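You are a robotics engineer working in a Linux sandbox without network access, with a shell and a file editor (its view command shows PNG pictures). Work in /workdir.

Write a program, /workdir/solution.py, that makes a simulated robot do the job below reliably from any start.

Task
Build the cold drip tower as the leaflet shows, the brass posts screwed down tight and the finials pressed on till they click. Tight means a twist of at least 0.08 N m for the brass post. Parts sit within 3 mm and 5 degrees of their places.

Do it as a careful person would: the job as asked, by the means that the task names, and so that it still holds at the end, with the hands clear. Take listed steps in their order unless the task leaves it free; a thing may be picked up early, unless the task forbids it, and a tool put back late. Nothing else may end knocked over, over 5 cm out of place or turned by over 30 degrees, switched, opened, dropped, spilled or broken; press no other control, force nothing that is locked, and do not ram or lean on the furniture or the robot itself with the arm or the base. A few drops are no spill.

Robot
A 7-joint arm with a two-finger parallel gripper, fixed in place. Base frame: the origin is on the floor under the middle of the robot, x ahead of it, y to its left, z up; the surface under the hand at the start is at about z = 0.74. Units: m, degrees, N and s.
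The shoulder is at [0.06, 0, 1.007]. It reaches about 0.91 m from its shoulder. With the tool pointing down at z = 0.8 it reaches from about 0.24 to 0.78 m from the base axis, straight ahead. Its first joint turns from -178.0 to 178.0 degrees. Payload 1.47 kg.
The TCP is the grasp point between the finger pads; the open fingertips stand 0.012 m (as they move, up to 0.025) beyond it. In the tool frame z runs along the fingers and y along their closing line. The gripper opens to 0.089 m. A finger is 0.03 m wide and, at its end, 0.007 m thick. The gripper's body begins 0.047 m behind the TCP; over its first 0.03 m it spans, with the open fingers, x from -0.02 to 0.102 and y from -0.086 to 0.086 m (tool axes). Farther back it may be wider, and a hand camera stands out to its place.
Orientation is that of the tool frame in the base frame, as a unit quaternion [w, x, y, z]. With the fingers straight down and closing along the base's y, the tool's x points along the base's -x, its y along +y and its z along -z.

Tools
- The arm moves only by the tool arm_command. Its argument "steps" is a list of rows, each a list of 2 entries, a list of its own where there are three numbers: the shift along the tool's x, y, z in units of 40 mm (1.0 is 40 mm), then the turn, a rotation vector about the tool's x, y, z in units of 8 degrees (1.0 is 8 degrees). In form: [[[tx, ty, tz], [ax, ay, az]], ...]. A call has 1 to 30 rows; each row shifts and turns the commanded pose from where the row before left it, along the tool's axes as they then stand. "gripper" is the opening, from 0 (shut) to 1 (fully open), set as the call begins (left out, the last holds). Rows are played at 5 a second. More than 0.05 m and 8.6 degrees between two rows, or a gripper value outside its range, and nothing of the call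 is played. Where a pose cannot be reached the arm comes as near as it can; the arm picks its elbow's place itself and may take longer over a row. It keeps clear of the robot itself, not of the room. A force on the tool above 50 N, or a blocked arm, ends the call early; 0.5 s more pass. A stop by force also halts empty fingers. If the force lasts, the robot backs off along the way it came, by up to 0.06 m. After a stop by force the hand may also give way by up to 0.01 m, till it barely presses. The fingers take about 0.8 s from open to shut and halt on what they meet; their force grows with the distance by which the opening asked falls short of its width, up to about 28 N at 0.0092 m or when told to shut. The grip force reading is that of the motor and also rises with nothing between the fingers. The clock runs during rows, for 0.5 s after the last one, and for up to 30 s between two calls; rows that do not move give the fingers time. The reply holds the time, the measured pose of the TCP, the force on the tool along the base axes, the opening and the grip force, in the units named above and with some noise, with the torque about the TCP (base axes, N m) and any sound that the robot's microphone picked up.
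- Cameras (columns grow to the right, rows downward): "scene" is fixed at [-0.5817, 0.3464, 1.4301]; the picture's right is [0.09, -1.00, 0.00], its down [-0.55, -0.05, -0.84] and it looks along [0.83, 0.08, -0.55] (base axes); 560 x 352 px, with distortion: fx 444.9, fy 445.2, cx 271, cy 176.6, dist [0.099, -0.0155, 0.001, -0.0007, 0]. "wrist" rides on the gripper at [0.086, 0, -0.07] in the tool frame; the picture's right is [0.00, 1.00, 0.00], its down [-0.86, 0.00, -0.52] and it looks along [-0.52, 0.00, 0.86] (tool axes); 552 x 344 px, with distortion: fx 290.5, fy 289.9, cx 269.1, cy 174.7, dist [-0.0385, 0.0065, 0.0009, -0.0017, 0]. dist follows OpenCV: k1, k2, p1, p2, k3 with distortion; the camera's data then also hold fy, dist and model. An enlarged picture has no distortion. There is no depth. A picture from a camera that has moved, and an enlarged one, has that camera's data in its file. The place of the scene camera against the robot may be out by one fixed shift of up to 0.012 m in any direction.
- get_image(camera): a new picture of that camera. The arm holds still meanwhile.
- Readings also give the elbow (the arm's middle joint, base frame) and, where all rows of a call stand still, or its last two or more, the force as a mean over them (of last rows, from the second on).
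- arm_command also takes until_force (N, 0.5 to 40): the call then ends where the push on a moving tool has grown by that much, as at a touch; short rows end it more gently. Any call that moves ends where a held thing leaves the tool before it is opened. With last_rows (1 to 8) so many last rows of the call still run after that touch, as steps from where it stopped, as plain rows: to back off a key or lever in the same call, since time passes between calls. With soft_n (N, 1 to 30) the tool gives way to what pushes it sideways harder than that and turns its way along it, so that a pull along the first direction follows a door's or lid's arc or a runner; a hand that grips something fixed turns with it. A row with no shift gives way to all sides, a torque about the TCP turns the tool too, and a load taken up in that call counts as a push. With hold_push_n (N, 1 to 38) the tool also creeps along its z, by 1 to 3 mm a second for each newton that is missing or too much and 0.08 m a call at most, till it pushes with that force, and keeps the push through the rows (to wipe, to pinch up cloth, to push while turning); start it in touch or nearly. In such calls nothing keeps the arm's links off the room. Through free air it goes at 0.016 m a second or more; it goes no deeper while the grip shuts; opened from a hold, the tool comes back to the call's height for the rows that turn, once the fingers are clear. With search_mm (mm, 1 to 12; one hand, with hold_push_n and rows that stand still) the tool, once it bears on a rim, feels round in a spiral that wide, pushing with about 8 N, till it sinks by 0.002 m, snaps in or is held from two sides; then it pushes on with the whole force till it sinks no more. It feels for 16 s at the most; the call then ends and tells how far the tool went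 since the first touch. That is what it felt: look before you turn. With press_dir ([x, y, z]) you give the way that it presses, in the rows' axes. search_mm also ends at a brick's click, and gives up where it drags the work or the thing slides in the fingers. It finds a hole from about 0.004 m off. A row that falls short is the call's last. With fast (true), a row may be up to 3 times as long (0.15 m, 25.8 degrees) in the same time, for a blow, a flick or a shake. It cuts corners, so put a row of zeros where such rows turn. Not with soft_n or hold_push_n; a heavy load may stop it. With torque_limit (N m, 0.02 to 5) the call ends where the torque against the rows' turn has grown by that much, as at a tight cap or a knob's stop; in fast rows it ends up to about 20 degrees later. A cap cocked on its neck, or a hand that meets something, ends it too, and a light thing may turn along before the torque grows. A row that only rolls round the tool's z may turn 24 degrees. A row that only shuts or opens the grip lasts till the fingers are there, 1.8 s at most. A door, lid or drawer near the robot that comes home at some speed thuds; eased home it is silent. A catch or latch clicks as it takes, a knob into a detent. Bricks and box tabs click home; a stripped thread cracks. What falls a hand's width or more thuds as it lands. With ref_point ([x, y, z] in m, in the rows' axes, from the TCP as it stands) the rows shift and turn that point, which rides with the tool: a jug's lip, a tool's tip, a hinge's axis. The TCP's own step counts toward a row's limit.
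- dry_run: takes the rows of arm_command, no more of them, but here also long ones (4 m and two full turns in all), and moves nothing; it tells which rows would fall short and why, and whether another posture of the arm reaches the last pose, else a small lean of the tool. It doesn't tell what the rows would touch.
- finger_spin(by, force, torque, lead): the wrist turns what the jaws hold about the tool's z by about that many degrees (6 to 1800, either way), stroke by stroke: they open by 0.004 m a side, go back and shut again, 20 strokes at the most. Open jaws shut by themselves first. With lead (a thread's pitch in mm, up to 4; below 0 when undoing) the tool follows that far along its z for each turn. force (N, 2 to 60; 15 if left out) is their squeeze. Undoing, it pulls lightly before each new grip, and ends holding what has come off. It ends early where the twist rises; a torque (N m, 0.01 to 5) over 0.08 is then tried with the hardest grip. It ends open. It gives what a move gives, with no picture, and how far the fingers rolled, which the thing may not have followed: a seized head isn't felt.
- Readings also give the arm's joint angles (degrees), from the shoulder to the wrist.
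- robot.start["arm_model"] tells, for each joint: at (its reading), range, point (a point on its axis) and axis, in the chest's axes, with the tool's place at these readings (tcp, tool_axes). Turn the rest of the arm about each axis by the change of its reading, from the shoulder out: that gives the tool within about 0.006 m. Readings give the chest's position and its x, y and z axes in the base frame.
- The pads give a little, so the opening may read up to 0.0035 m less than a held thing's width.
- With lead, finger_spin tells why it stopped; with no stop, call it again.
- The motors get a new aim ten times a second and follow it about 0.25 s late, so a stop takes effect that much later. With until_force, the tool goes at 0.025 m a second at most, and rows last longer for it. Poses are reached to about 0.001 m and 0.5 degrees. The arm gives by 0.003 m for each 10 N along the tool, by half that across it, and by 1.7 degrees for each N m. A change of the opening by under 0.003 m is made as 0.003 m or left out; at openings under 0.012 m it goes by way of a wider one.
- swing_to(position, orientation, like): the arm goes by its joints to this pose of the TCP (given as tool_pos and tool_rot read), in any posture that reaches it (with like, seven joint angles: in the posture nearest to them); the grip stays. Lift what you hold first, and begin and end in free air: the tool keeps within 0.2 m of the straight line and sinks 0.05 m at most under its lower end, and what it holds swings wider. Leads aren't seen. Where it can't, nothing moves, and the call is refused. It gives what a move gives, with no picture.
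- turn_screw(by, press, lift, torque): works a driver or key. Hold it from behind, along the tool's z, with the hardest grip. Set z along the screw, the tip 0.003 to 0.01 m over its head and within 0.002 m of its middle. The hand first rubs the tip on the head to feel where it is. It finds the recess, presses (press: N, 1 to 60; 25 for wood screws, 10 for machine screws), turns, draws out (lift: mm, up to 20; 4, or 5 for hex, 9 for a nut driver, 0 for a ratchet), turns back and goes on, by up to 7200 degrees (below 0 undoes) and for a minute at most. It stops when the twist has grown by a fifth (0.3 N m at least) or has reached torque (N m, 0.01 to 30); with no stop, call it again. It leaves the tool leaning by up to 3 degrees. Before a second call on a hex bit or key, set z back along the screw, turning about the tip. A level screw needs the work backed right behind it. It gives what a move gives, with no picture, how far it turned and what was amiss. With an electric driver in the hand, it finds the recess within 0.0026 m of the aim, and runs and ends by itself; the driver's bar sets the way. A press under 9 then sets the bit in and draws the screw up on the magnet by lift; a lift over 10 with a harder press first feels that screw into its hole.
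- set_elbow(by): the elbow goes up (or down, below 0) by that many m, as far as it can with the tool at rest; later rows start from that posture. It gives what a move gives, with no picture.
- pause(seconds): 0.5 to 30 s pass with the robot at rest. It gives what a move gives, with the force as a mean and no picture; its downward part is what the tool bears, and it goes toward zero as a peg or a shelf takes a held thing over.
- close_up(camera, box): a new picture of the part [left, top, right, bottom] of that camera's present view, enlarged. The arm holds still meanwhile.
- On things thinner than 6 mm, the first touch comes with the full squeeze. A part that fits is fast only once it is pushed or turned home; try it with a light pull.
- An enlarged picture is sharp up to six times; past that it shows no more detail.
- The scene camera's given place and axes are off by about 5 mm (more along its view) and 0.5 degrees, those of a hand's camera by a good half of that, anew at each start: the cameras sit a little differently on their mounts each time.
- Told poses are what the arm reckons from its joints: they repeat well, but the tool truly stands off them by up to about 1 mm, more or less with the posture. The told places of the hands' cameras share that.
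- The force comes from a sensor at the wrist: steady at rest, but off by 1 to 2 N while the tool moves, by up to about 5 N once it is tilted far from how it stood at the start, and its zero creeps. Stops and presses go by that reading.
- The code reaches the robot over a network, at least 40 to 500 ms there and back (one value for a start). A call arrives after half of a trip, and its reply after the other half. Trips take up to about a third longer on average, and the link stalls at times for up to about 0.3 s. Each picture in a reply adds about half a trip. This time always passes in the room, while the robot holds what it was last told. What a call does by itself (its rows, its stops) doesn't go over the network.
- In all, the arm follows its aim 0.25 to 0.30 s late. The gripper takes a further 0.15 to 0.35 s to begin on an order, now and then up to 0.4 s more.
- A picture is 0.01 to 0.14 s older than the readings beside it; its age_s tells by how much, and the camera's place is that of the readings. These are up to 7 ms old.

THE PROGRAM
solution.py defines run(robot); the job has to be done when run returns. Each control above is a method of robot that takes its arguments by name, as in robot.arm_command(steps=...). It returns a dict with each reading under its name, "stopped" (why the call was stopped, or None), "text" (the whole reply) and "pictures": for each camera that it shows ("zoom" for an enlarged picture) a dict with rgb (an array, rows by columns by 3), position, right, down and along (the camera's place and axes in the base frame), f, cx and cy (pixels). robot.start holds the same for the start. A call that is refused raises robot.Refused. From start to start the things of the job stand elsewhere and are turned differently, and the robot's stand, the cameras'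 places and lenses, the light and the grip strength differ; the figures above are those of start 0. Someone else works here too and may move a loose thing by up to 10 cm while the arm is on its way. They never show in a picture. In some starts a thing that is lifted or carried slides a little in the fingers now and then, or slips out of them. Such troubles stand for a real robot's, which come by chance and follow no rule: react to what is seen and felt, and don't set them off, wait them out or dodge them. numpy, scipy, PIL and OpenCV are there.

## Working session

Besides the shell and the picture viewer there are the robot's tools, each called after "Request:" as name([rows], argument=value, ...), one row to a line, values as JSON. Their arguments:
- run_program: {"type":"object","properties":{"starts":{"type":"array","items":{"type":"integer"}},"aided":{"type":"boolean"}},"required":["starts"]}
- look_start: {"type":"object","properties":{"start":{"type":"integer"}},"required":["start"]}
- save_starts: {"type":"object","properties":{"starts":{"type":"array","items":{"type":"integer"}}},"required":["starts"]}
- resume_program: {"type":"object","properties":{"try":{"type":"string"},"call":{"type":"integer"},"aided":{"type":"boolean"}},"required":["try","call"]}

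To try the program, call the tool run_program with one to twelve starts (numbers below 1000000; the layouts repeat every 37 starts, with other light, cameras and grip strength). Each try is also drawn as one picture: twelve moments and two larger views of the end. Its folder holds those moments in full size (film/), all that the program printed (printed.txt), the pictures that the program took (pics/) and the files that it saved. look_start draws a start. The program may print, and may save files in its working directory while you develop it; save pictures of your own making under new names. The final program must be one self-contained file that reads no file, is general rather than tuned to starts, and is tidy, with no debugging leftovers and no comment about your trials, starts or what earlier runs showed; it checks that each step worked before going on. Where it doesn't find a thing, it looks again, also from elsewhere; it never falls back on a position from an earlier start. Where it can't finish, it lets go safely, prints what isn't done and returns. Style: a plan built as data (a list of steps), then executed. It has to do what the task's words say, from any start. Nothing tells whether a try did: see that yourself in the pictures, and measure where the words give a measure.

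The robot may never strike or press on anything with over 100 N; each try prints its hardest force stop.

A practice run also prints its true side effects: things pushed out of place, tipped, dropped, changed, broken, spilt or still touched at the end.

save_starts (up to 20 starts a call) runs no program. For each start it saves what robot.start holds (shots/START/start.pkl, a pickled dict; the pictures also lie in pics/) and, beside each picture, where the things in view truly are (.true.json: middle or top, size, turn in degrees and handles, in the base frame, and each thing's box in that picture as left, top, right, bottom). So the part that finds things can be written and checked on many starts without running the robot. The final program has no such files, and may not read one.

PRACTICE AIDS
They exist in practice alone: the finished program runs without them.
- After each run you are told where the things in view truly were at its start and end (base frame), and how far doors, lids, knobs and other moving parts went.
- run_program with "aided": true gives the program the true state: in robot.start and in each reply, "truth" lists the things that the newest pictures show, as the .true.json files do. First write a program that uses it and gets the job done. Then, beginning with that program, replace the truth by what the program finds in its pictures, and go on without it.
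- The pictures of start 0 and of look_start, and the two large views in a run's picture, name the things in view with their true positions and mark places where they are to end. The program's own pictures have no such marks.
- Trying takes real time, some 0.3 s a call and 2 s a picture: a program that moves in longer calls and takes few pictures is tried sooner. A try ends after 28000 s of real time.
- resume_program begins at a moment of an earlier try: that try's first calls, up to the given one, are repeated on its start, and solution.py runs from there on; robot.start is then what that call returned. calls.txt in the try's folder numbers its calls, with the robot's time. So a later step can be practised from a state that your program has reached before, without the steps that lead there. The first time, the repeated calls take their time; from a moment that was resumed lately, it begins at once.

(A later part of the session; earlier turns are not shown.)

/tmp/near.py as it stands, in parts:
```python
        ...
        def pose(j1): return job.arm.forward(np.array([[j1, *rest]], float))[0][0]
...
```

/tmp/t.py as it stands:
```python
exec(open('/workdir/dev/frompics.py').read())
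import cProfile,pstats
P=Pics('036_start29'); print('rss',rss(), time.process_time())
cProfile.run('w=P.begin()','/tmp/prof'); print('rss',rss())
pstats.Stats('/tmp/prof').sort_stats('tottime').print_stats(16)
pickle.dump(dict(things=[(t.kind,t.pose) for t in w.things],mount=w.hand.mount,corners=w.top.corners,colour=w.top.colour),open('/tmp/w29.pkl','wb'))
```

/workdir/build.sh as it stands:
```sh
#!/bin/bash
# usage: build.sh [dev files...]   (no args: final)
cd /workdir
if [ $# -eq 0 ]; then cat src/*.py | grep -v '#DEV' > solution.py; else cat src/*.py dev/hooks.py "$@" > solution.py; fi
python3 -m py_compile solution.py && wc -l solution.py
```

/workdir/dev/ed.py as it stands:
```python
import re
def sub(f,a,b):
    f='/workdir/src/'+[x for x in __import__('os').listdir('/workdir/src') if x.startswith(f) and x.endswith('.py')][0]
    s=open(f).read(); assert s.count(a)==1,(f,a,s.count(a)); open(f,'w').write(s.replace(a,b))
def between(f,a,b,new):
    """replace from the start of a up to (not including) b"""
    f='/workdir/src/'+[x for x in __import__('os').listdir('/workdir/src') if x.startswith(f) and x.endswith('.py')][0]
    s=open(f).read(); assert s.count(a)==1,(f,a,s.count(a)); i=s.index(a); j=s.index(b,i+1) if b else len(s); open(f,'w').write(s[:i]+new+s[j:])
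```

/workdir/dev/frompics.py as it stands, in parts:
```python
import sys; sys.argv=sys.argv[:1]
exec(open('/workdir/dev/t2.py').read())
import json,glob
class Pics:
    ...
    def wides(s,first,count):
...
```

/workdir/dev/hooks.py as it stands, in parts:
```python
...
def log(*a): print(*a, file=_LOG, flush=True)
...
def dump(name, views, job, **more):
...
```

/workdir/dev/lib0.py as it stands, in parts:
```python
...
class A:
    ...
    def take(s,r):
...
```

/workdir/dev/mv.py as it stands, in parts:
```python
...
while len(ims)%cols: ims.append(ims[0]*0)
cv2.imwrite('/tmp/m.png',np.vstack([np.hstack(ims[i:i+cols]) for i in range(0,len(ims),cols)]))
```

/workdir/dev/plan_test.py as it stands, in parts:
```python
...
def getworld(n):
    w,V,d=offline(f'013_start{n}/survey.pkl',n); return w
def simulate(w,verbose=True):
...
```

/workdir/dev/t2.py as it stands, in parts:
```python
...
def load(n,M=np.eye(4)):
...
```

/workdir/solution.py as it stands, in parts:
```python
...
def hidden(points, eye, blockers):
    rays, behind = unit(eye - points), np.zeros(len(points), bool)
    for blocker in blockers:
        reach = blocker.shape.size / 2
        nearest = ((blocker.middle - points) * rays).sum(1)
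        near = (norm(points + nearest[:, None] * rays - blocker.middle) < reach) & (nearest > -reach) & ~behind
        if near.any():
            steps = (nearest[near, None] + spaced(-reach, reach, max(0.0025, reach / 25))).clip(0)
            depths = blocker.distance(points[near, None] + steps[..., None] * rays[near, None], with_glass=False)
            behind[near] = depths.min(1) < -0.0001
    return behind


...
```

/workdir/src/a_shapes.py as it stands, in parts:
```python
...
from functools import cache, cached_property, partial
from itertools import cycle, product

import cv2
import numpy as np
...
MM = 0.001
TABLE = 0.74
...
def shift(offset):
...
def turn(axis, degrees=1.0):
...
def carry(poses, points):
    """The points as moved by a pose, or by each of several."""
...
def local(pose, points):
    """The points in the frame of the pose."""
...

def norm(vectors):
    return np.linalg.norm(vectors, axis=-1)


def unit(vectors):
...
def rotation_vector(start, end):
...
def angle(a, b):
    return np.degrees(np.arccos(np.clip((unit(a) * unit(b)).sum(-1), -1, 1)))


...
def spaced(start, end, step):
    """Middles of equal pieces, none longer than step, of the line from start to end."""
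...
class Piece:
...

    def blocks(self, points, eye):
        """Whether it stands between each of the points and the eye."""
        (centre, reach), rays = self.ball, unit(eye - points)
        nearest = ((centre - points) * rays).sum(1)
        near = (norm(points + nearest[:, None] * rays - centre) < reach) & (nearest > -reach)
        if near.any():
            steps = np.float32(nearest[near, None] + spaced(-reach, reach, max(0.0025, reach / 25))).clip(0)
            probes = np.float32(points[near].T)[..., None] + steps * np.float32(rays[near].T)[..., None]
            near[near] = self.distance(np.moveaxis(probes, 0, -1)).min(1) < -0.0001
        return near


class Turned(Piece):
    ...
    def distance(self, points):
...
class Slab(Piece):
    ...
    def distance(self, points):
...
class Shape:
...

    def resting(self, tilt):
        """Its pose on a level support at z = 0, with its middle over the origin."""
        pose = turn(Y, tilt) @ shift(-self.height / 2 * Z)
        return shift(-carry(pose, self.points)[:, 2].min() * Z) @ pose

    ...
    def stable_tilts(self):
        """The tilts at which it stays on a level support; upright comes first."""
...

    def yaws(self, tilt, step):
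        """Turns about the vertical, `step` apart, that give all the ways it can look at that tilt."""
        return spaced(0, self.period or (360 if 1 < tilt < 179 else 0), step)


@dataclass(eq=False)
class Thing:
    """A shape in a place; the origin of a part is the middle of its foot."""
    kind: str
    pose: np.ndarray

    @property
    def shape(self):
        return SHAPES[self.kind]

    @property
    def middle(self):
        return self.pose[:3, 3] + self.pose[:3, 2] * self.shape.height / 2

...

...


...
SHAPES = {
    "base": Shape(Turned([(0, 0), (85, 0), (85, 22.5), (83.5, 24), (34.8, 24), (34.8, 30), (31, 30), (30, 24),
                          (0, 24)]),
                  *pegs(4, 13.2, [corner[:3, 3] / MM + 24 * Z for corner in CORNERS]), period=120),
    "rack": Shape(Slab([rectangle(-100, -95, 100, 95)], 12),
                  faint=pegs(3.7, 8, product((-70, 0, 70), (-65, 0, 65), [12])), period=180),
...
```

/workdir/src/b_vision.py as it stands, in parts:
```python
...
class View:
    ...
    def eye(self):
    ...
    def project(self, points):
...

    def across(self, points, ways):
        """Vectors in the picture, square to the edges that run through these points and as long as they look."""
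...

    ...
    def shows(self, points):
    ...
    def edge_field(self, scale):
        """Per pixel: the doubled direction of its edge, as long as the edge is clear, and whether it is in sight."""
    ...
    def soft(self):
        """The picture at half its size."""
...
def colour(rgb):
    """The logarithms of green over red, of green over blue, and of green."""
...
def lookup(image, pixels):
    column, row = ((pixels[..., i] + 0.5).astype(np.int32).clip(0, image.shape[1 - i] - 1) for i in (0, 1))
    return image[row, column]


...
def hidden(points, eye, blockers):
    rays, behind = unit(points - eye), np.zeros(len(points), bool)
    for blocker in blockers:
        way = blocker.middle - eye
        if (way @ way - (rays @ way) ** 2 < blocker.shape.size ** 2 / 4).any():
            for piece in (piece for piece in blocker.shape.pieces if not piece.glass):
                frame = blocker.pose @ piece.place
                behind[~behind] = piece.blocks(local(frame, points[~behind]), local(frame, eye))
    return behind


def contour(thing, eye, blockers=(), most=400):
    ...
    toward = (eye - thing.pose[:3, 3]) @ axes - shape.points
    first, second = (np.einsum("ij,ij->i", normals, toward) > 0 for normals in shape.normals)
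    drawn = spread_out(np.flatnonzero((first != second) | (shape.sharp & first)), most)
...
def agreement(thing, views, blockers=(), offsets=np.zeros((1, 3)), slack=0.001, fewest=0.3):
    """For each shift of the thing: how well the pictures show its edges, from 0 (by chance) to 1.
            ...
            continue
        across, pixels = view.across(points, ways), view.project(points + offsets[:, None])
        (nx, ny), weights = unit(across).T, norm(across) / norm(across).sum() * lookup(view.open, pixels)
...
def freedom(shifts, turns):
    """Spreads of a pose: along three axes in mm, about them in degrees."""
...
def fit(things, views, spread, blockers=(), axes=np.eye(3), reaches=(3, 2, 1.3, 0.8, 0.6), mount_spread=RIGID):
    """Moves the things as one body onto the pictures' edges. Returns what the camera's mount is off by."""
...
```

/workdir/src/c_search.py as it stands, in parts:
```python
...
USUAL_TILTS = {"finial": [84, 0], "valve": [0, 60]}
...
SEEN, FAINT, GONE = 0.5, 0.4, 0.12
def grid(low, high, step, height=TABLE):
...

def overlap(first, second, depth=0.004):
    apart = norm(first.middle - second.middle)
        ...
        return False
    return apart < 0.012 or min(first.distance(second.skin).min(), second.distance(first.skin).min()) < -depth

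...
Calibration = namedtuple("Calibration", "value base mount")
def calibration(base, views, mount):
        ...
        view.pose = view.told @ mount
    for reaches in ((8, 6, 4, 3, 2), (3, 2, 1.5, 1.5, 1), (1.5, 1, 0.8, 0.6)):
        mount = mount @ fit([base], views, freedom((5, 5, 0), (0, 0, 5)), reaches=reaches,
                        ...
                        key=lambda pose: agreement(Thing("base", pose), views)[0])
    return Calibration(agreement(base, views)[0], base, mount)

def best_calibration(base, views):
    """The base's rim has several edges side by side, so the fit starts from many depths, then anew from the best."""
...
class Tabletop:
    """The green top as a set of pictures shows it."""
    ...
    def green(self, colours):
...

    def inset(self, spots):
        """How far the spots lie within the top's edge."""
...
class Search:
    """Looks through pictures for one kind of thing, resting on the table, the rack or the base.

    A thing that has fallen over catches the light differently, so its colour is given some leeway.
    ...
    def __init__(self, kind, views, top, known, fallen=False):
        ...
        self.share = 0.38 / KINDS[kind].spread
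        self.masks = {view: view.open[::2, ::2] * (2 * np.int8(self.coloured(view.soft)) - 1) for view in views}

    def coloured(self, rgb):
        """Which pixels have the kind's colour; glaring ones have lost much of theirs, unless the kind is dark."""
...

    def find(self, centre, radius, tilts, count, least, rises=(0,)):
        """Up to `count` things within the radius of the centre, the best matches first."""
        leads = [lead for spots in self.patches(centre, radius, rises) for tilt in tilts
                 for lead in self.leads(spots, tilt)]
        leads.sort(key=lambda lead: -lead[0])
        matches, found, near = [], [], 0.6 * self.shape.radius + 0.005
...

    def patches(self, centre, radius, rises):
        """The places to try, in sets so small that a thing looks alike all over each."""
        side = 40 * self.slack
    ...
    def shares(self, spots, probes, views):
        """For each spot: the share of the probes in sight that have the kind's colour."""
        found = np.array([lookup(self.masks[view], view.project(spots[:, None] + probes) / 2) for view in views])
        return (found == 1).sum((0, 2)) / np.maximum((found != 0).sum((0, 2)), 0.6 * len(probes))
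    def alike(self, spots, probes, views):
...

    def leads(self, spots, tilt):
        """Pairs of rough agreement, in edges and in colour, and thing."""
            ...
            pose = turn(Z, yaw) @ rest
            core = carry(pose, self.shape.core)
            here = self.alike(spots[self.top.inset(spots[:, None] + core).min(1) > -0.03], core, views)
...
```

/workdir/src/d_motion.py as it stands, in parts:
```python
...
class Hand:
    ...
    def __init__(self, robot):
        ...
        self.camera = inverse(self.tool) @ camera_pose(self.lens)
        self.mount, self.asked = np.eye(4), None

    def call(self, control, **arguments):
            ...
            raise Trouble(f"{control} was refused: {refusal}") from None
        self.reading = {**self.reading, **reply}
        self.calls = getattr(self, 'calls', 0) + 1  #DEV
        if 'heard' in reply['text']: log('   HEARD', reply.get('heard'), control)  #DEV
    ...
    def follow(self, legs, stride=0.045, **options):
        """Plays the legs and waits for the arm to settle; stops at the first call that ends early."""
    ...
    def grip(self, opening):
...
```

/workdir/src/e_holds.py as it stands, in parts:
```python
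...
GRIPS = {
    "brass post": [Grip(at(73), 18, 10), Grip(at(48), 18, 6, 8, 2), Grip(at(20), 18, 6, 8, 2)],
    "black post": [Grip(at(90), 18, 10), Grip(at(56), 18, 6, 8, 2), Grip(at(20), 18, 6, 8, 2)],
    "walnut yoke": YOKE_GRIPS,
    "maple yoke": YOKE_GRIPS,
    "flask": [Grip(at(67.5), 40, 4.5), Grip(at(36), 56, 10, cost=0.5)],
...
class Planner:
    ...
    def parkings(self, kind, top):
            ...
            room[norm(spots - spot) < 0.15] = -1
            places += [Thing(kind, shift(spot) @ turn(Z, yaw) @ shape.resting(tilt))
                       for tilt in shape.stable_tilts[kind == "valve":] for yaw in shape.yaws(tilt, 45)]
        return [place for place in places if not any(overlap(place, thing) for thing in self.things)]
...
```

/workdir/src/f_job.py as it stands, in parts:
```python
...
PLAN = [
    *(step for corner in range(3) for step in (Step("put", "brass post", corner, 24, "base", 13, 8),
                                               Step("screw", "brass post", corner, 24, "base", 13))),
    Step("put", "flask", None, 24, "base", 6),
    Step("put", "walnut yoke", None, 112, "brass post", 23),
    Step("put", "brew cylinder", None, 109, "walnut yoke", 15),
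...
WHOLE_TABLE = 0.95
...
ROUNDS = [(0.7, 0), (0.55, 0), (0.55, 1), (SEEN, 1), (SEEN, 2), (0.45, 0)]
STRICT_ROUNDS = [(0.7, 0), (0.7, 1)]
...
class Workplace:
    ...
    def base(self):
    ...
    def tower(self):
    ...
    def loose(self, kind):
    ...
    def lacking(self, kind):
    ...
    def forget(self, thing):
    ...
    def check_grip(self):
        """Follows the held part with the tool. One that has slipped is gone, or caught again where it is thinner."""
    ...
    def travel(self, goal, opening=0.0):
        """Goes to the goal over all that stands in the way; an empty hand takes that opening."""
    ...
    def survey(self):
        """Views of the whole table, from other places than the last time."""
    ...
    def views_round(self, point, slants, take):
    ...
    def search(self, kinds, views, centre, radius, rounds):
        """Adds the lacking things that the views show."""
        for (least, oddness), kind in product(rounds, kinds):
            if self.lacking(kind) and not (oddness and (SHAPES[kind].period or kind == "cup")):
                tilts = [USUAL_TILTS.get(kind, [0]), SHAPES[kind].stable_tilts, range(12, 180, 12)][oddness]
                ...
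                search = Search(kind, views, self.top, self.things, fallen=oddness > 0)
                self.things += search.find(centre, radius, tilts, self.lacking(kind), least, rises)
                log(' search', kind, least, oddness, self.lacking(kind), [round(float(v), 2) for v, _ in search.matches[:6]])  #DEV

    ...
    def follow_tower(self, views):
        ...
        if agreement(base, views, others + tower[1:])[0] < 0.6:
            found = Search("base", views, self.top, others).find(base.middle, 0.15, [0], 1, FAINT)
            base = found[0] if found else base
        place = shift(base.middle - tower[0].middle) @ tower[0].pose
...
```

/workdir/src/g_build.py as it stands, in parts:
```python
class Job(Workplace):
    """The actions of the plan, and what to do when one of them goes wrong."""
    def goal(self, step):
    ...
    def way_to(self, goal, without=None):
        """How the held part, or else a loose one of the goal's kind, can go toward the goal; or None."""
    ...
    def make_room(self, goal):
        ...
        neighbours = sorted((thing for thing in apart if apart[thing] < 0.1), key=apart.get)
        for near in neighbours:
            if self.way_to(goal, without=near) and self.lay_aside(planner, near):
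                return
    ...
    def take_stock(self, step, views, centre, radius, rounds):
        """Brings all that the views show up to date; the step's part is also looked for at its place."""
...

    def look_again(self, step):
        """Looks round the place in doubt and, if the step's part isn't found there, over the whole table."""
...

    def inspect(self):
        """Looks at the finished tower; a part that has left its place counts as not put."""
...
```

```bash
cd /workdir && cat > /tmp/e.py <<'E'
exec(open('/workdir/dev/ed.py').read())
sub('b','''        way = blocker.middle - eye
        if (way @ way - (rays @ way) ** 2 < blocker.shape.size ** 2 / 4).any():
''','''        ways = blocker.middle - points
        if ((ways * ways).sum(1) - (ways * rays).sum(1) ** 2 < blocker.shape.size ** 2 / 4).any():
''')
E
python3 /tmp/e.py;  python3 /tmp/t.py | grep -v "^ search\|^$" | cut -c1-130; python3 - <<'E'
import pickle,numpy as np
a,b=(pickle.load(open(f,'rb')) for f in ('/tmp/w29.pkl','/tmp/w29_old.pkl'))
print([(k,float(np.round(min(np.linalg.norm(p[:3,3]-q[:3,3]) for l,q in b['things'] if l==k)*1000,1))) for k,p in a['things']])
E
```

```text
rss 153 1.055573892
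[('base', 0.0), ('leaflet', 0.0), ('rack', 0.0), ('walnut yoke', 0.0), ('maple yoke', 0.0), ('spreader', 0.0), ('flask', 0.0), ('cup', 0.0), ('lid', 0.0), ('water cylinder', 0.0), ('sieve', 0.0), ('brew cylinder', 0.0), ('black post', 0.0), ('black post', 0.0), ('black post', 0.0), ('brass post', 0.0), ('brass post', 0.0), ('brass post', 0.0), ('valve', 0.0), ('finial', 0.0), ('finial', 0.0), ('finial', 0.0)]Traceback (most recent call last):
  File "/tmp/t.py", line 4, in <module>
    cProfile.run('w=P.begin()','/tmp/prof'); print('rss',rss())
    ~~~~~~~~~~~~^^^^^^^^^^^^^^^^^^^^^^^^^^^
    return _pyprofile._Utils(Profile).run(statement, filename, sort)
           ~~~~~~~~~~~~~~~~~~~~~~~~~~~~~~^^^^^^^^^^^^^^^^^^^^^^^^^^^
    prof.run(statement)
    ~~~~~~~~^^^^^^^^^^^
    return self.runctx(cmd, dict, dict)
           ~~~~~~~~~~~^^^^^^^^^^^^^^^^^
    exec(cmd, globals, locals)
    ~~~~^^^^^^^^^^^^^^^^^^^^^^
  File "<string>", line 1, in <module>
  File "<string>", line 18, in begin
  File "f_job", line 257, in begin
  File "f_job", line 244, in find_base
  File "f_job", line 236, in search
  File "c_search", line 180, in find
  File "c_search", line 240, in leads
  File "b_vision", line 160, in agreement
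  File "b_vision", line 147, in contour
  File "b_vision", line 134, in hidden
  File "a_shapes", line 119, in blocks
ValueError: operands could not be broadcast together with shapes (367,3) (112,3) 
```

```bash
cd /workdir && cat > /tmp/e.py <<'E'
exec(open('/workdir/dev/ed.py').read())
sub('b','unit(points - eye), np.zeros','unit(eye - points), np.zeros')
sub('b','local(frame, eye))','rays[~behind] @ frame[:3, :3])')
sub('a','''    def blocks(self, points, eye):
        """Whether it stands between each of the points and the eye."""
        (centre, reach), rays = self.ball, unit(eye - points)
''','''    def blocks(self, points, rays):
        """Whether the ray from each of the points meets it."""
        centre, reach = self.ball
''')
E
python3 /tmp/e.py; cat > /tmp/cmp.py <<'E'
import pickle,numpy as np
a,b=(pickle.load(open(f,'rb')) for f in ('/tmp/w29.pkl','/tmp/w29_old.pkl'))
print([(k,float(np.round(min(np.linalg.norm(p[:3,3]-q[:3,3]) for l,q in b['things'] if l==k)*1000,1))) for k,p in a['things']])
E
rm /tmp/w29.pkl; python3 /tmp/t.py 2>&1 | grep -v "^ search\|^$" | cut -c1-130 | tail -24; python3 /tmp/cmp.py
```

```text
rss 154 1.095349125
calibrated 7 0.952 [ 0.2829 -1.4082 -4.0588] [0.0257 0.3103 0.0322]
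rss 336
Sun Jan  3 09:38:30 2027    /tmp/prof
         35380134 function calls (35236108 primitive calls) in 197.955 seconds
   Ordered by: internal time
   List reduced from 405 to 16 due to restriction <16>
   ncalls  tottime  percall  cumtime  percall filename:lineno(function)
  2121258   19.873    0.000   19.873    0.000 {method 'reduce' of 'numpy.ufunc' objects}
   282064   18.485    0.000   58.134    0.000 a_shapes:117(blocks)
    86202   10.269    0.000   78.464    0.001 b_vision:127(hidden)
   263250   10.008    0.000   17.759    0.000 b_vision:44(project)
   198868    9.674    0.000   18.355    0.000 b_vision:99(lookup)
   629663    8.550    0.000    8.550    0.000 a_shapes:49(local)
    52495    7.720    0.000    7.720    0.000 {remap}
     5361    7.380    0.001   98.632    0.018 b_vision:151(agreement)
    43101    7.107    0.000   92.674    0.002 b_vision:138(contour)
   228264    5.346    0.000    5.346    0.000 {method 'take' of 'numpy.ndarray' objects}
    10499    5.107    0.000   16.530    0.002 b_vision:172(nearest_edges)
   684780    4.147    0.000    7.414    0.000 a_shapes:102(<genexpr>)
   228260    3.621    0.000   16.381    0.000 a_shapes:101(__call__)
     9038    3.383    0.000   14.966    0.002 c_search:219(shares)
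[('base', 0.0), ('leaflet', 1.4), ('rack', 0.0), ('walnut yoke', 0.0), ('maple yoke', 0.0), ('spreader', 0.0), ('flask', 0.2), ('cup', 0.0), ('lid', 0.2), ('water cylinder', 0.0), ('sieve', 0.0), ('brew cylinder', 0.0), ('black post', 0.0), ('black post', 0.0), ('black post', 0.0), ('brass post', 0.0), ('brass post', 0.0), ('brass post', 0.0), ('valve', 0.0), ('finial', 0.0), ('finial', 0.0), ('finial', 0.0)]
```

```bash
cd /workdir && ls runs/*/cal.pkl | cut -d/ -f2 | tr '\n' ' '; cat > /tmp/e.py <<'E'
exec(open('/workdir/dev/ed.py').read())
sub('a','''def norm(vectors):
    return np.linalg.norm(vectors, axis=-1)
''','''def dot(a, b):
    return np.einsum("...i,...i->...", a, b)


def norm(vectors):
    return np.sqrt(dot(vectors, vectors))
''')
sub('a','np.clip((unit(a) * unit(b)).sum(-1), -1, 1)','np.clip(dot(unit(a), unit(b)), -1, 1)')
sub('a','nearest = ((centre - points) * rays).sum(1)','nearest = dot(centre - points, rays)')
sub('b','if ((ways * ways).sum(1) - (ways * rays).sum(1) ** 2 <','if (dot(ways, ways) - dot(ways, rays) ** 2 <')
sub('b','np.einsum("ij,ij->i", normals, toward) > 0','dot(normals, toward) > 0')
sub('b','''    def across(self, points, ways):''','''    def project_shifted(self, points, offsets):
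        """The points' pixels after each of many shifts."""
        x, y, z = (np.float32(shifts)[:, None] + np.float32(places)
                   for shifts, places in zip((offsets @ self.pose[:3, :3]).T, local(self.pose, points).T))
        scale = np.float32(self.f) / z.clip(0.01)
        return np.moveaxis([x * scale, y * scale] + np.float32(self.centre)[:, None, None], 0, -1)

    def across(self, points, ways):''')
sub('b','view.project(points + offsets[:, None])','view.project_shifted(points, offsets)')
sub('c','view.project(spots[:, None] + probes)','view.project_shifted(probes, spots)')
sub('b','''    column, row = ((pixels[..., i] + 0.5).astype(np.int32).clip(0, image.shape[1 - i] - 1) for i in (0, 1))
    return image[row, column]''','''    column, row = ((pixels[..., i] + 0.5).clip(0, image.shape[1 - i] - 1).astype(np.int32) for i in (0, 1))
    return image.reshape(-1, *image.shape[2:]).take(row * image.shape[1] + column, axis=0)''')
between('c','''    for reaches in ((8, 6, 4, 3, 2), (3, 2''','    return Calibration(agreement','''    for stage, reaches in enumerate(((8, 6, 4, 3, 2), (3, 2, 1.5, 1.5, 1), (1.5, 1, 0.8, 0.6))):
        if stage == 1:
            base.pose = max((base.pose @ turn(Z, yaw) for yaw in range(-60, 60, 3)),
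                            key=lambda pose: agreement(Thing("base", pose), views)[0])
        mount = mount @ fit([base], views, freedom((5, 5, 0), (0, 0, 5)), reaches=reaches,
                            mount_spread=freedom((4, 4, 8), (0.5, 0.5, 0.5)))
''')
E
python3 /tmp/e.py; rm /tmp/w29.pkl; python3 /tmp/t.py 2>&1 | grep -v "^ search\|^$" | cut -c1-110 | tail -22 | head -16; python3 /tmp/cmp.py
```

```text
012_start14 012_start2 012_start38 012_start41 012_start42 012_start45 012_start9 024_start39 024_start40 024_start43 024_start44 024_start45 024_start47 025_start42 025_start43 025_start45 025_start46 025_start49 025_start51 025_start52 025_start53 026_start37 026_start54 026_start55 026_start56 026_start74 026_start75 026_start76 026_start77 026_start78 026_start79 026_start80 026_start81 028_start20 028_start23 028_start24 033_start112 033_start24 033_start25 033_start57 033_start58 033_start59 033_start60 033_start82 rss 335
Sun Jan  3 09:41:25 2027    /tmp/prof
         33736724 function calls (33688722 primitive calls) in 162.965 seconds
   Ordered by: internal time
   List reduced from 407 to 16 due to restriction <16>
   ncalls  tottime  percall  cumtime  percall filename:lineno(function)
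   219344   15.667    0.000   50.360    0.000 a_shapes:121(blocks)
   756858   10.946    0.000   10.946    0.000 {method 'reduce' of 'numpy.ufunc' objects}
    70522    8.685    0.000   67.640    0.001 b_vision:134(hidden)
    52495    8.084    0.000    8.084    0.000 {remap}
   363440    7.791    0.000    7.791    0.000 {method 'take' of 'numpy.ndarray' objects}
  1088990    7.171    0.000    7.171    0.000 {built-in method numpy._core._multiarray_umath.c_einsum}
    35261    6.116    0.000   79.772    0.002 b_vision:145(contour)
    10499    5.387    0.001   16.745    0.002 b_vision:179(nearest_edges)
   535583    4.026    0.000    4.026    0.000 a_shapes:49(local)
[('base', 0.0), ('leaflet', 1.4), ('rack', 0.0), ('walnut yoke', 0.0), ('maple yoke', 0.0), ('spreader', 0.0), ('flask', 0.2), ('cup', 0.0), ('lid', 0.2), ('water cylinder', 0.0), ('sieve', 0.0), ('brew cylinder', 0.0), ('black post', 0.0), ('black post', 0.0), ('black post', 0.0), ('brass post', 0.0), ('brass post', 0.0), ('brass post', 0.0), ('valve', 0.0), ('finial', 0.0), ('finial', 0.0), ('finial', 0.0)]
```

```bash
cd /workdir && cat > dev/caltest.py <<'E'
import sys; sys.argv=sys.argv[:1]
exec(open('/workdir/dev/t2.py').read())
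import glob
for f in sorted(glob.glob('/workdir/runs/0[23]*/cal.pkl')):
    V,K,d=dumped(f); s=pickle.load(open(f.replace('cal.pkl','survey.pkl'),'rb')); t=time.process_time()
    b=best_calibration(K[0],V); old=s['things'][0][1]
    print(f.split('/')[3],round(b.value,3),'mount',round(norm(b.mount[:3,3]-s['mount'][:3,3])*1000,2),'base',round(norm(b.base.pose[:3,3]-old[:3,3])*1000,2),round((rotation_vector(old,b.base.pose)[2]+60)%120-60,2),round(time.process_time()-t),flush=True)
E
nohup python3 dev/caltest.py > /tmp/caltest.txt 2>&1 &
cat > /tmp/t2.py <<'E'
exec(open('/workdir/dev/frompics.py').read())
P=Pics('036_start29'); w=P.job; d=pickle.load(open('/tmp/w29.pkl','rb'))
w.hand.mount=d['mount']; w.top=Tabletop.__new__(Tabletop); w.top.corners,w.top.colour=d['corners'],d['colour']; w.things=[Thing(k,p) for k,p in d['things']]
V=P.wides(9,14)
ims=[]
for v in (V[1],V[11]):
    f=v.edge_field(2); s=np.hypot(*np.float32(f[...,:2]).transpose(2,0,1))
    ims.append(np.hstack([v.soft[...,::-1],cv2.cvtColor(np.uint8(2.5*s),cv2.COLOR_GRAY2BGR),cv2.cvtColor(np.uint8(255*(s>60)),cv2.COLOR_GRAY2BGR)]))
cv2.imwrite('/tmp/m.png',np.vstack(ims))
E
python3 /tmp/t2.py
```

```text
(no output)
```

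View /tmp/m.png

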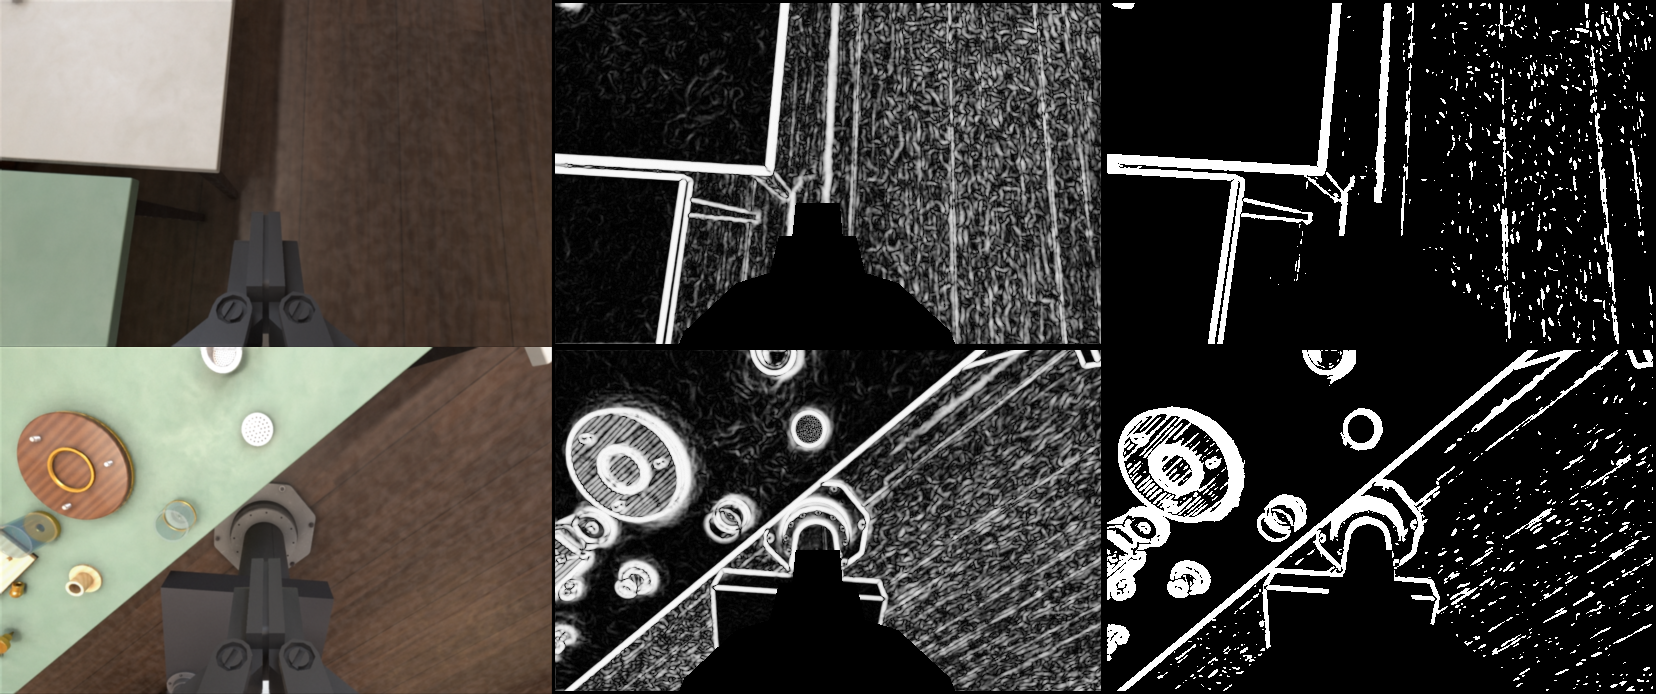

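```bash
cd /workdir && grep -n "yaws(\|resting(\|\.find(" src/*.py dev/*.py | cut -c1-170; cat > /tmp/e.py <<'E'
exec(open('/workdir/dev/ed.py').read())
sub('a','''    def resting(self, tilt):
        """Its pose on a level support at z = 0, with its middle over the origin."""
        pose = turn(Y, tilt) @ shift(-self.height / 2 * Z)''','''    def resting(self, tilt, spin=0):
        """Its pose on a level support at z = 0, with its middle over the origin."""
        pose = turn(Y, tilt) @ turn(Z, spin) @ shift(-self.height / 2 * Z)''')
between('a','    def yaws(self, tilt, step):','''

@dataclass(eq=False)
class Thing''','''    def attitudes(self, tilt, step):
        """Resting poses, `step` degrees apart, that give all the ways it can look at that tilt."""
        yaws = spaced(0, 360, step / max(np.sin(np.radians(tilt)), 1e-6))
        return [turn(Z, yaw) @ self.resting(tilt, spin - yaw) for yaw in yaws for spin in spaced(0, self.period, step)]
''')
sub('e','''            places += [Thing(kind, shift(spot) @ turn(Z, yaw) @ shape.resting(tilt))
                       for tilt in shape.stable_tilts[kind == "valve":] for yaw in shape.yaws(tilt, 45)]''','''            places += [Thing(kind, shift(spot) @ pose)
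                       for tilt in shape.stable_tilts[kind == "valve":] for pose in shape.attitudes(tilt, 45)]''')
sub('c','''    def inset(self, spots):''','''    def plain(self, view):
        """Which pixels of the halved picture show the top with no edge nearby."""
        edges = norm(np.float32(view.edge_field(2)[..., :2])) > 60
        return self.green(colour(view.soft)) & (cv2.dilate(np.uint8(edges), np.ones((21, 21))) == 0)

    def inset(self, spots):''')
sub('c','''    """Looks through pictures for one kind of thing, resting on the table, the rack or the base.
''','''    """Looks through pictures for one kind of thing.
''')
sub('c','''        self.masks = {view: view.open[::2, ::2] * (2 * np.int8(self.coloured(view.soft)) - 1) for view in views}
''','''        self.masks = {view: view.open[::2, ::2] * (2 * np.int8(self.coloured(view.soft) & ~top.plain(view)) - 1)
                      for view in views}
''')
sub('c','''    def find(self, centre, radius, tilts, count, least, rises=(0,)):
        """Up to `count` things within the radius of the centre, the best matches first."""
        leads = [lead for spots in self.patches(centre, radius, rises) for tilt in tilts
                 for lead in self.leads(spots, tilt)]
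''','''    def find(self, patches, tilts, count, least):
        """Up to `count` things that rest on spots of these patches, the best matches first."""
        attitudes = [self.shape.attitudes(tilt, np.degrees(4 * self.slack / self.shape.size)) for tilt in tilts]
        leads = [lead for spots in patches for poses in attitudes for lead in self.leads(spots, poses)]
''')
sub('c','''    def patches(self, centre, radius, rises):
        """The places to try, in sets so small that a thing looks alike all over each."""''','''    def perches(self, tower, lowest, highest):
        """The places between these heights at which a thing could be caught on the tower."""
        middle, step = tower[0].middle[:2], 1.5 * self.slack
        spots = grid(middle - 0.075, middle + 0.075, step, spaced(lowest, highest, step))
        return spots[np.min([thing.distance(spots) for thing in tower], axis=0) < self.shape.radius]

    def patches(self, centre, radius, rises=(0,)):
        """The places on the table, the rack and the base, in sets so small that a thing looks alike all over each."""''')
between('c','    def leads(self, spots, tilt):','''            core = carry(pose, self.shape.core)''','''    def leads(self, spots, poses):
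        """Pairs of rough agreement, in edges and in colour, and thing; the poses are all tilted alike."""
        views = [view for view in self.views if view.shows(np.vstack([spots, spots + self.shape.height * Z])).any()]
        if views and len(poses) > 1 and not self.shape.period:
            spots = self.alike(spots, carry(poses[0], self.shape.height / 2 * Z + 0.004 * np.eye(3)), views)
        for pose in poses if views and len(spots) else ():
''')
sub('f','search.find(centre, radius, tilts, self.lacking(kind), least, rises)','search.find(search.patches(centre, radius, rises), tilts, self.lacking(kind), least)')
sub('f','''            found = Search("base", views, self.top, others).find(base.middle, 0.15, [0], 1, FAINT)
''','''            search = Search("base", views, self.top, others)
            found = search.find(search.patches(base.middle, 0.15), [0], 1, FAINT)
''')
E
python3 /tmp/e.py; cat > /tmp/t2.py <<'E'
exec(open('/workdir/dev/frompics.py').read())
P=Pics('036_start29'); w=P.job; d=pickle.load(open('/tmp/w29.pkl','rb')); w.hand.call=lambda *a,**k:None
w.hand.mount=d['mount']; w.top=Tabletop.__new__(Tabletop); w.top.corners,w.top.colour=d['corners'],d['colour']; w.things=[Thing(k,p) for k,p in d['things']]
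for st in PLAN:
    if st.kind=='sieve': break
    if st.action=='put':
        t=w.loose(st.kind)[0]; t.pose=w.goal(st).pose; w.done[st]=t
w.forget(w.loose('sieve')[0])
V=P.wides(331,3); S=P.wides(354,14)
g=w.goal(st)
for views in (V,V+S):
    t=time.process_time(); s=Search('sieve',views,w.top,w.things,True); sp=s.perches(w.tower,g.pose[2,3]-.04,g.pose[2,3]+.054); print(len(sp))
    F=s.find([sp],range(0,120,12),1,.4); print([(round(float(v),2),((m.middle-g.middle)*1000).round(),round(angle(m.pose[:3,2],Z))) for v,m in s.matches[:5]],len(F),time.process_time()-t,rss(),flush=True)
cv2.imwrite('/tmp/m.png',np.hstack([crop(v,F,g.middle) for v in V+seeing(S,g.middle)[:2]])[...,::-1])
for views,c,r in ((V,g.middle,.25),(S,w.arm.foot,.95)):
    for rd in ROUNDS:
        t=time.process_time(); w.search(['sieve'],views,c,r,[rd]); print(round(time.process_time()-t),flush=True)
E
timeout 560 python3 /tmp/t2.py; cat /tmp/caltest.txt | awk '{printf "%s %s %s %s %s; ", substr($1,10),$2,$4,$6,$7}'
```

```text
src/a_shapes.py:216:    def resting(self, tilt):
src/a_shapes.py:233:                if way[1] > -0.01 and way[0] < 0.99 and footing > 0.08 * self.resting(tilt)[2, 3]:
src/a_shapes.py:237:    def yaws(self, tilt, step):
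src/c_search.py:231:        rest, yaws = self.shape.resting(tilt), self.shape.yaws(tilt, np.degrees(4 * self.slack / self.shape.size))
src/e_holds.py:208:            places += [Thing(kind, shift(spot) @ turn(Z, yaw) @ shape.resting(tilt))
src/e_holds.py:209:                       for tilt in shape.stable_tilts[kind == "valve":] for yaw in shape.yaws(tilt, 45)]
src/f_job.py:236:                self.things += search.find(centre, radius, tilts, self.lacking(kind), least, rises)
src/f_job.py:294:            found = Search("base", views, self.top, others).find(base.middle, 0.15, [0], 1, FAINT)
dev/bigtest.py:8:        s=Search(kind,V,w.top,[] if kind=='base' else [w.base]); f=s.find(w.arm.foot,.95,[0],1,.3)
dev/e7.py:27:        v,base=se.find('base',[],W,[np.eye(4)],2)[0]; v2,leaf=se.find('leaflet',[base],W,[np.eye(4)],2)[0]
dev/fall_test.py:21:        t=Thing(kind,shift(p)@turn(Z,rng.uniform(0,360))@sh.resting(tilt))
dev/push_test.py:19:        t=Thing(kind,shift(np.r_[W.middle[:2],TABLE]+r*u)@turn(Z,yaw)@sh.resting(84.6 if kind=='finial' else sh.stable_tilts[1]))
dev/roll.py:12:                    t = Thing('brass post', shift(p) @ turn(Z, np.degrees(np.arctan2(n[1], n[0])) + flip) @ sh.resting(90))
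dev/wall_test.py:9:        t=Thing(kind,shift(np.r_[W.middle[:2],TABLE]+r*u)@turn(Z,yaw)@sh.resting(84.6 if kind=='finial' else 90))
17917
[(0.39, array([-11., -16.,   2.]), 33), (0.34, array([ -5., -11.,  15.]), 84), (0.33, array([-29.,  12.,  30.]), 14), (0.32, array([-29.,  12.,  29.]), 12), (0.31, array([-39.,  -4.,  37.]), 26)] 0 69.29784906799999 308
17917
[(0.72, array([-1., -2., 22.]), 34), (0.71, array([-4., -1., 21.]), 29), (0.7, array([-1., -4., 23.]), 36), (0.4, array([-16.,   0.,  42.]), 111), (0.38, array([-9., -4., 42.]), 60)] 1 149.717836707 373
 search sieve 0.7 0 1 [0.4, 0.19, 0.18, 0.17, 0.14, 0.13]
1
 search sieve 0.55 0 1 [0.4, 0.19, 0.18, 0.17, 0.14, 0.13]
1
 search sieve 0.55 1 1 [0.39, 0.38, 0.37, 0.35, 0.3, 0.3]
10
 search sieve 0.5 1 1 [0.39, 0.38, 0.37, 0.35, 0.3, 0.3]
11
 search sieve 0.5 2 1 [0.42, 0.42, 0.4, 0.38, 0.38, 0.36]
118
 search sieve 0.45 0 1 [0.4, 0.19, 0.18, 0.17, 0.14, 0.13]
1
 search sieve 0.7 0 1 [0.43, 0.28, 0.27, 0.22, 0.22, 0.22]
4
 search sieve 0.55 0 1 [0.43, 0.28, 0.27, 0.22, 0.22, 0.22]
3
 search sieve 0.55 1 1 [0.31, 0.31, 0.3, 0.3, 0.29, 0.28]
39
 search sieve 0.5 1 1 [0.31, 0.31, 0.3, 0.3, 0.29, 0.28]
41
39 0.94 0.0 0.0 0.0; 40 0.95 0.04 0.01 -0.01; 43 0.953 0.01 0.0 0.0; 44 0.945 0.02 0.0 0.0; 45 0.953 0.01 0.0 0.0; 47 0.954 0.01 0.0 0.0; 42 0.955 0.01 0.0 -0.0; 43 0.951 0.0 0.0 0.0; 45 0.953 0.0 0.0 -0.0; 46 0.951 0.0 0.0 -0.0; 49 0.953 0.0 0.0 0.0; 51 0.952 0.01 0.0 0.0; 52 0.954 0.01 0.0 0.0; 53 0.954 0.05 0.01 -0.01; 37 0.948 0.02 0.0 -0.0; 54 0.948 0.01 0.0 0.0; 55 0.947 0.01 0.0 -0.0; 56 0.944 0.01 0.0 0.0; 74 0.943 0.01 0.0 -0.0; 75 0.947 0.02 0.0 0.0; 76 0.074 18.73 1.27 -48.36; 77 0.956 0.53 0.18 0.09; 78 0.941 0.0 0.0 -0.0; 79 0.954 0.04 0.01 0.01; 80 0.938 0.0 0.0 0.0; 81 0.95 0.01 0.0 0.0; 20 0.943 0.02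 0.0 -0.01; 23 0.94 0.0 0.0 -0.0; 
```

View /tmp/m.png

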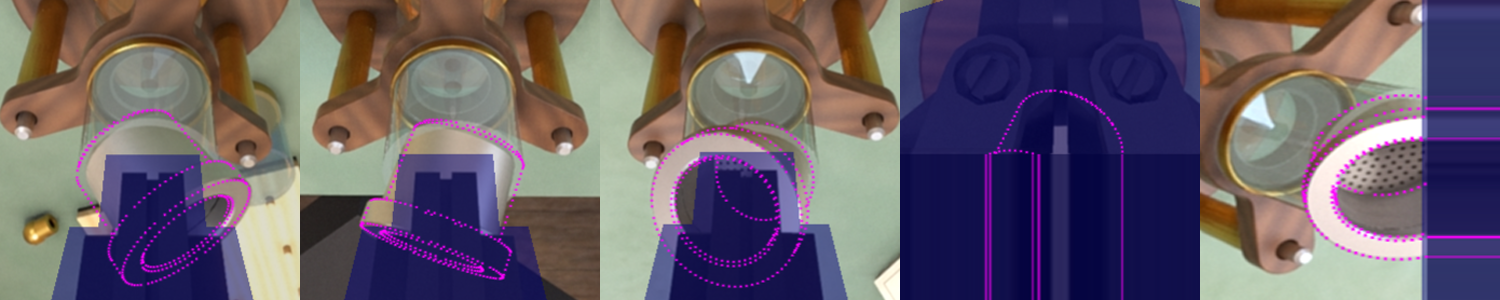

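```bash
cd /workdir && tail -9 /tmp/caltest.txt| awk '{printf "%s %s %s %s %s %s; ", substr($1,10),$2,$4,$6,$7,$8}'; echo; grep -m3 "calibrated\|search base" runs/026_start76/log.txt runs/026_start77/log.txt; cat > /tmp/t3.py <<'E'
import sys; sys.argv=sys.argv[:1]
exec(open('/workdir/dev/t2.py').read())
f='/workdir/runs/026_start76/cal.pkl'
V,K,d=dumped(f); s=pickle.load(open(f.replace('cal.pkl','survey.pkl'),'rb')); print([k.kind for k in K],[k for k,p in s['things']][:2]); old=s['things'][0][1]
print(K[0].pose[:3,3]-old[:3,3], rotation_vector(old,K[0].pose), s['mount'][:3,3])
c0=calibration
def calibration(b,v,m):
    r=c0(b,v,m); print((m[:3,3]*1000).round(),'->',round(r.value,2),(r.mount[:3,3]*1000).round(1),((r.base.pose-old)[:2,3]*1000).round(1),round((rotation_vector(old,r.base.pose)[2]+60)%120-60)); return r
best_calibration(K[0],V)
E
python3 /tmp/t3.py
```

```text
75 0.947 0.02 0.0 0.0 22; 76 0.074 18.73 1.27 -48.36 7; 77 0.956 0.53 0.18 0.09 22; 78 0.941 0.0 0.0 -0.0 22; 79 0.954 0.04 0.01 0.01 22; 80 0.938 0.0 0.0 0.0 21; 81 0.95 0.01 0.0 0.0 21; 20 0.943 0.02 0.0 -0.01 21; 23 0.94 0.0 0.0 -0.0 17; 
runs/026_start76/log.txt: search base 0.7 0 1 [0.64, 0.64, 0.64, 0.14, 0.11, 0.05]
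runs/026_start76/log.txt: search base 0.55 0 0 [0.64, 0.64, 0.64, 0.14, 0.11, 0.05]
runs/026_start76/log.txt:calibrated 7 0.935 [ 3.62  0.68 -4.11] [-0.09  0.15  0.44]
runs/026_start77/log.txt: search base 0.7 0 0 [0.78, 0.78, 0.75, 0.05, 0.04]
runs/026_start77/log.txt:calibrated 7 0.955 [-0.42  0.89  2.31] [ 0.32 -0.22  0.19]
['leaflet', 'base'] ['leaflet', 'base']
[0.0005 0.0004 0.    ] [ 0.     -0.      0.1058] [ 0.0036  0.0007 -0.0041]
[ -0.  -0. -15.] -> 0.0 [  0.1  -0.2 -14.5] [0.7 0.3] 44
[-0. -0. -9.] -> 0.06 [ 0.2 -0.3 -8. ] [0.9 0.3] 2
[-0. -0. -3.] -> 0.0 [ 0.4 -0.6 -0.8] [1.3 0.2] 25
[0. 0. 3.] -> 0.01 [-0.5 -1.6  4.9] [ 1.7 -0. ] -17
[0. 0. 9.] -> 0.01 [-0.3  0.2  8.3] [0.3 0.4] -8
[ 0.  0. 15.] -> 0.07 [-0.9  1.1 14.1] [1.1 0.6] -48
[-1.  1. 14.] -> 0.0 [-1.   2.3 17.2] [5.  0.1] 6
[ 2.  1. 14.] -> 0.06 [ 0.9  1.3 16.5] [ 6.2 -1.5] -18
[-4.  1. 14.] -> 0.0 [-2.4  4.  17.5] [4.7 2.2] 3
[-1.  4. 14.] -> 0.0 [-1.1  6.5 19.5] [3.3 3.5] 4
[-1. -2. 14.] -> 0.0 [-1.5  1.  21. ] [6.1 2.4] 0
[-1.  1. 17.] -> -0.05 [ 0.3  3.2 20.9] [6.  2.2] 12
[-1.  1. 11.] -> -0.05 [-1.   2.7 16.5] [3.5 2.1] -23
[-1.  1. 14.] -> 0.0 [-1.   2.3 17.2] [5.  0.1] 6
```

```bash
cd /workdir && cat > /tmp/e.py <<'E'
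exec(open('/workdir/dev/ed.py').read())
sub('c','''    return apart < 0.012 or min(first.distance(second.skin).min(), second.distance(first.skin).min()) < -depth''','''    if apart < 0.012 and first.shape.period == second.shape.period:
        return True
    return min(first.distance(second.skin).min(), second.distance(first.skin).min()) < -depth''')
sub('a','from itertools import cycle, product\n','from itertools import cycle, product\nfrom time import process_time\n')
sub('d','''        self.mount, self.asked = np.eye(4), None
''','''        self.mount, self.asked, self.last_call = np.eye(4), None, process_time()
''')
sub('d','''        self.reading = {**self.reading, **reply}
''','''        self.reading, self.last_call = {**self.reading, **reply}, process_time()
''')
sub('d','''    @property
    def tool(self):''','''    def in_touch(self, tasks):
        """Hands out the tasks of a long computation, and keeps the link to the robot from falling silent."""
        for task in tasks:
            if process_time() > self.last_call + 20:
                self.call("pause", seconds=0.5)
            yield task

    @property
    def tool(self):''')
between('f','            if self.lacking(kind) and not (oddness and',"                log(' search'",'''            if self.lacking(kind) and (kind in GRIPS or not oddness):
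                tilts = [USUAL_TILTS.get(kind, [0]), SHAPES[kind].stable_tilts, leaning_tilts(kind)][oddness]
                search = Search(kind, views, self.top, self.things, fallen=oddness > 0)
                patches = search.patches(centre, radius, (-0.024, -0.012, 0, 0.01) if oddness == 2 else (0,))
                self.things += search.find(self.hand.in_touch(patches), tilts, self.lacking(kind), least)
''')
sub('c','''def overlap(first''','''def leaning_tilts(kind):
    return range(8, 41, 8) if SHAPES[kind].period else range(12, 180, 12)


def overlap(first''')
sub('g','''        for near in neighbours:
            if self.way_to(goal, without''','''        for near in self.hand.in_touch(neighbours):
            if self.way_to(goal, without''')
between('g','    def look_again(self, step):','    def inspect(self):','''    def look_on_tower(self, step):
        """Adds the step's part if it is seen caught askew near its place."""
        goal = self.goal(step)
        views = self.views_round(goal.middle + 0.01 * Z, (50, 35, 20), self.wide_view)
        search, foot = Search(step.kind, views, self.top, self.things, fallen=True), goal.pose[2, 3]
        perches = search.perches(self.tower, foot - 0.04, foot + step.depth * MM + 0.02)
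        self.things += search.find([perches], [0, *leaning_tilts(step.kind)], 1, 0.55)
        log(' perched', step.kind, [(round(float(v), 2), ((m.middle - goal.middle) * 1000).round(), round(angle(m.pose[:3, 2], Z))) for v, m in search.matches[:4]])  #DEV
        dump(f'perch{self.hand.calls}', views, self, step=tuple(step))  #DEV

    def look_again(self, step):
        """Looks round the place in doubt and, if the step's part isn't found there, on the tower and all the table."""
        centre, self.doubt, slants = self.doubt, None, (22, 0, -22)
        if norm(centre - self.base.middle) < 0.15:
            centre[2], slants = (TABLE + self.goal(step).middle[2]) / 2, (40, 22, 0)
        views = self.views_round(centre, slants, self.wide_view)
        self.take_stock(step, views, centre, 0.25, STRICT_ROUNDS if self.faults > 2 else ROUNDS)
        if self.lacking(step.kind):
            self.look_on_tower(step)
        if self.lacking(step.kind):
            self.take_stock(step, self.survey(), self.arm.foot, WHOLE_TABLE, ROUNDS)

''')
E
python3 /tmp/e.py; sed -i "s/b=best_calibration(K\[0\],V); old=s\['things'\]\[0\]\[1\]/b=best_calibration([k for k in K if k.kind=='base'][0],V); old=dict(s['things'])['base']/; s#glob.glob('/workdir/runs/0\[23\]\*/cal.pkl')#glob.glob('/workdir/runs/033*/cal.pkl')+glob.glob('/workdir/runs/026_start76/cal.pkl')+glob.glob('/workdir/runs/028_start24/cal.pkl')#" dev/caltest.py; python3 dev/caltest.py | awk '{printf "%s %s %s %s %s; ", substr($1,10),$2,$4,$6,$7}'
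cat > dev/drop.py <<'E'


_insert = Job.insert
_rng = np.random.default_rng()
_todo = {}
def _dropping(self, step, release):
    if not _todo:
        seed = int(abs(self.hand.robot.start['tool_pos'][0]) * 1e4); globals()['_rng'] = np.random.default_rng(seed)
        _todo.update({k: True for k in _DROPS})
    if _todo.get(step.kind):
        _todo[step.kind] = False
        off = _rng.uniform(3, 11) * MM * turn(Z, _rng.uniform(0, 360))[:3, 0]
        self.travel(shift(off + (step.depth + 27) * MM * Z) @ release)
        log('DROP', step.kind, off * 1000, 'calls', self.hand.calls)
        self.hand.grip(self.hold.wide)
        self.hand.follow([[self.hand.tool, shift(0.04 * Z) @ self.hand.tool]])
        self.hand.grip(0)
        self.check_grip()
    return _insert(self, step, release)
Job.insert = _dropping
_DROPS = ["flask", "walnut yoke", "brew cylinder", "sieve", "spreader", "maple yoke", "valve", "water cylinder", "lid"]
E
./build.sh dev/drop.py
```

```text
76 0.936 0.01 0.0 -0.0; 24 0.941 0.19 0.05 -0.03; 112 0.952 0.02 0.01 -0.01; 24 0.942 0.02 0.01 -0.01; 25 0.956 0.01 0.0 -0.0; 57 0.951 0.01 0.0 -0.0; 58 0.954 0.0 0.01 -0.0; 59 0.95 0.0 0.0 -0.0; 60 0.944 0.01 0.0 -0.0; 82 0.944 0.04 0.02 -0.03; 2090 solution.py
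```

```bash
cd /workdir && python3 - <<'E'
s=open('dev/drop.py').read()
s=s[:s.index('_DROPS = [')]+'''_n = int(os.getcwd().split('start')[-1].split('/')[0])
_DROPS = [["flask", "walnut yoke", "brew cylinder", "lid"], ["sieve", "spreader", "water cylinder"], ["sieve", "maple yoke", "valve", "lid"]][_n % 3]
ATTEMPTS = 6
'''
open('dev/drop.py','w').write(s)
E
./build.sh dev/drop.py; rm -rf runs/035_*/pics runs/02[456]_*/pics runs/02[456]_*/v
```

```text
2092 solution.py
```

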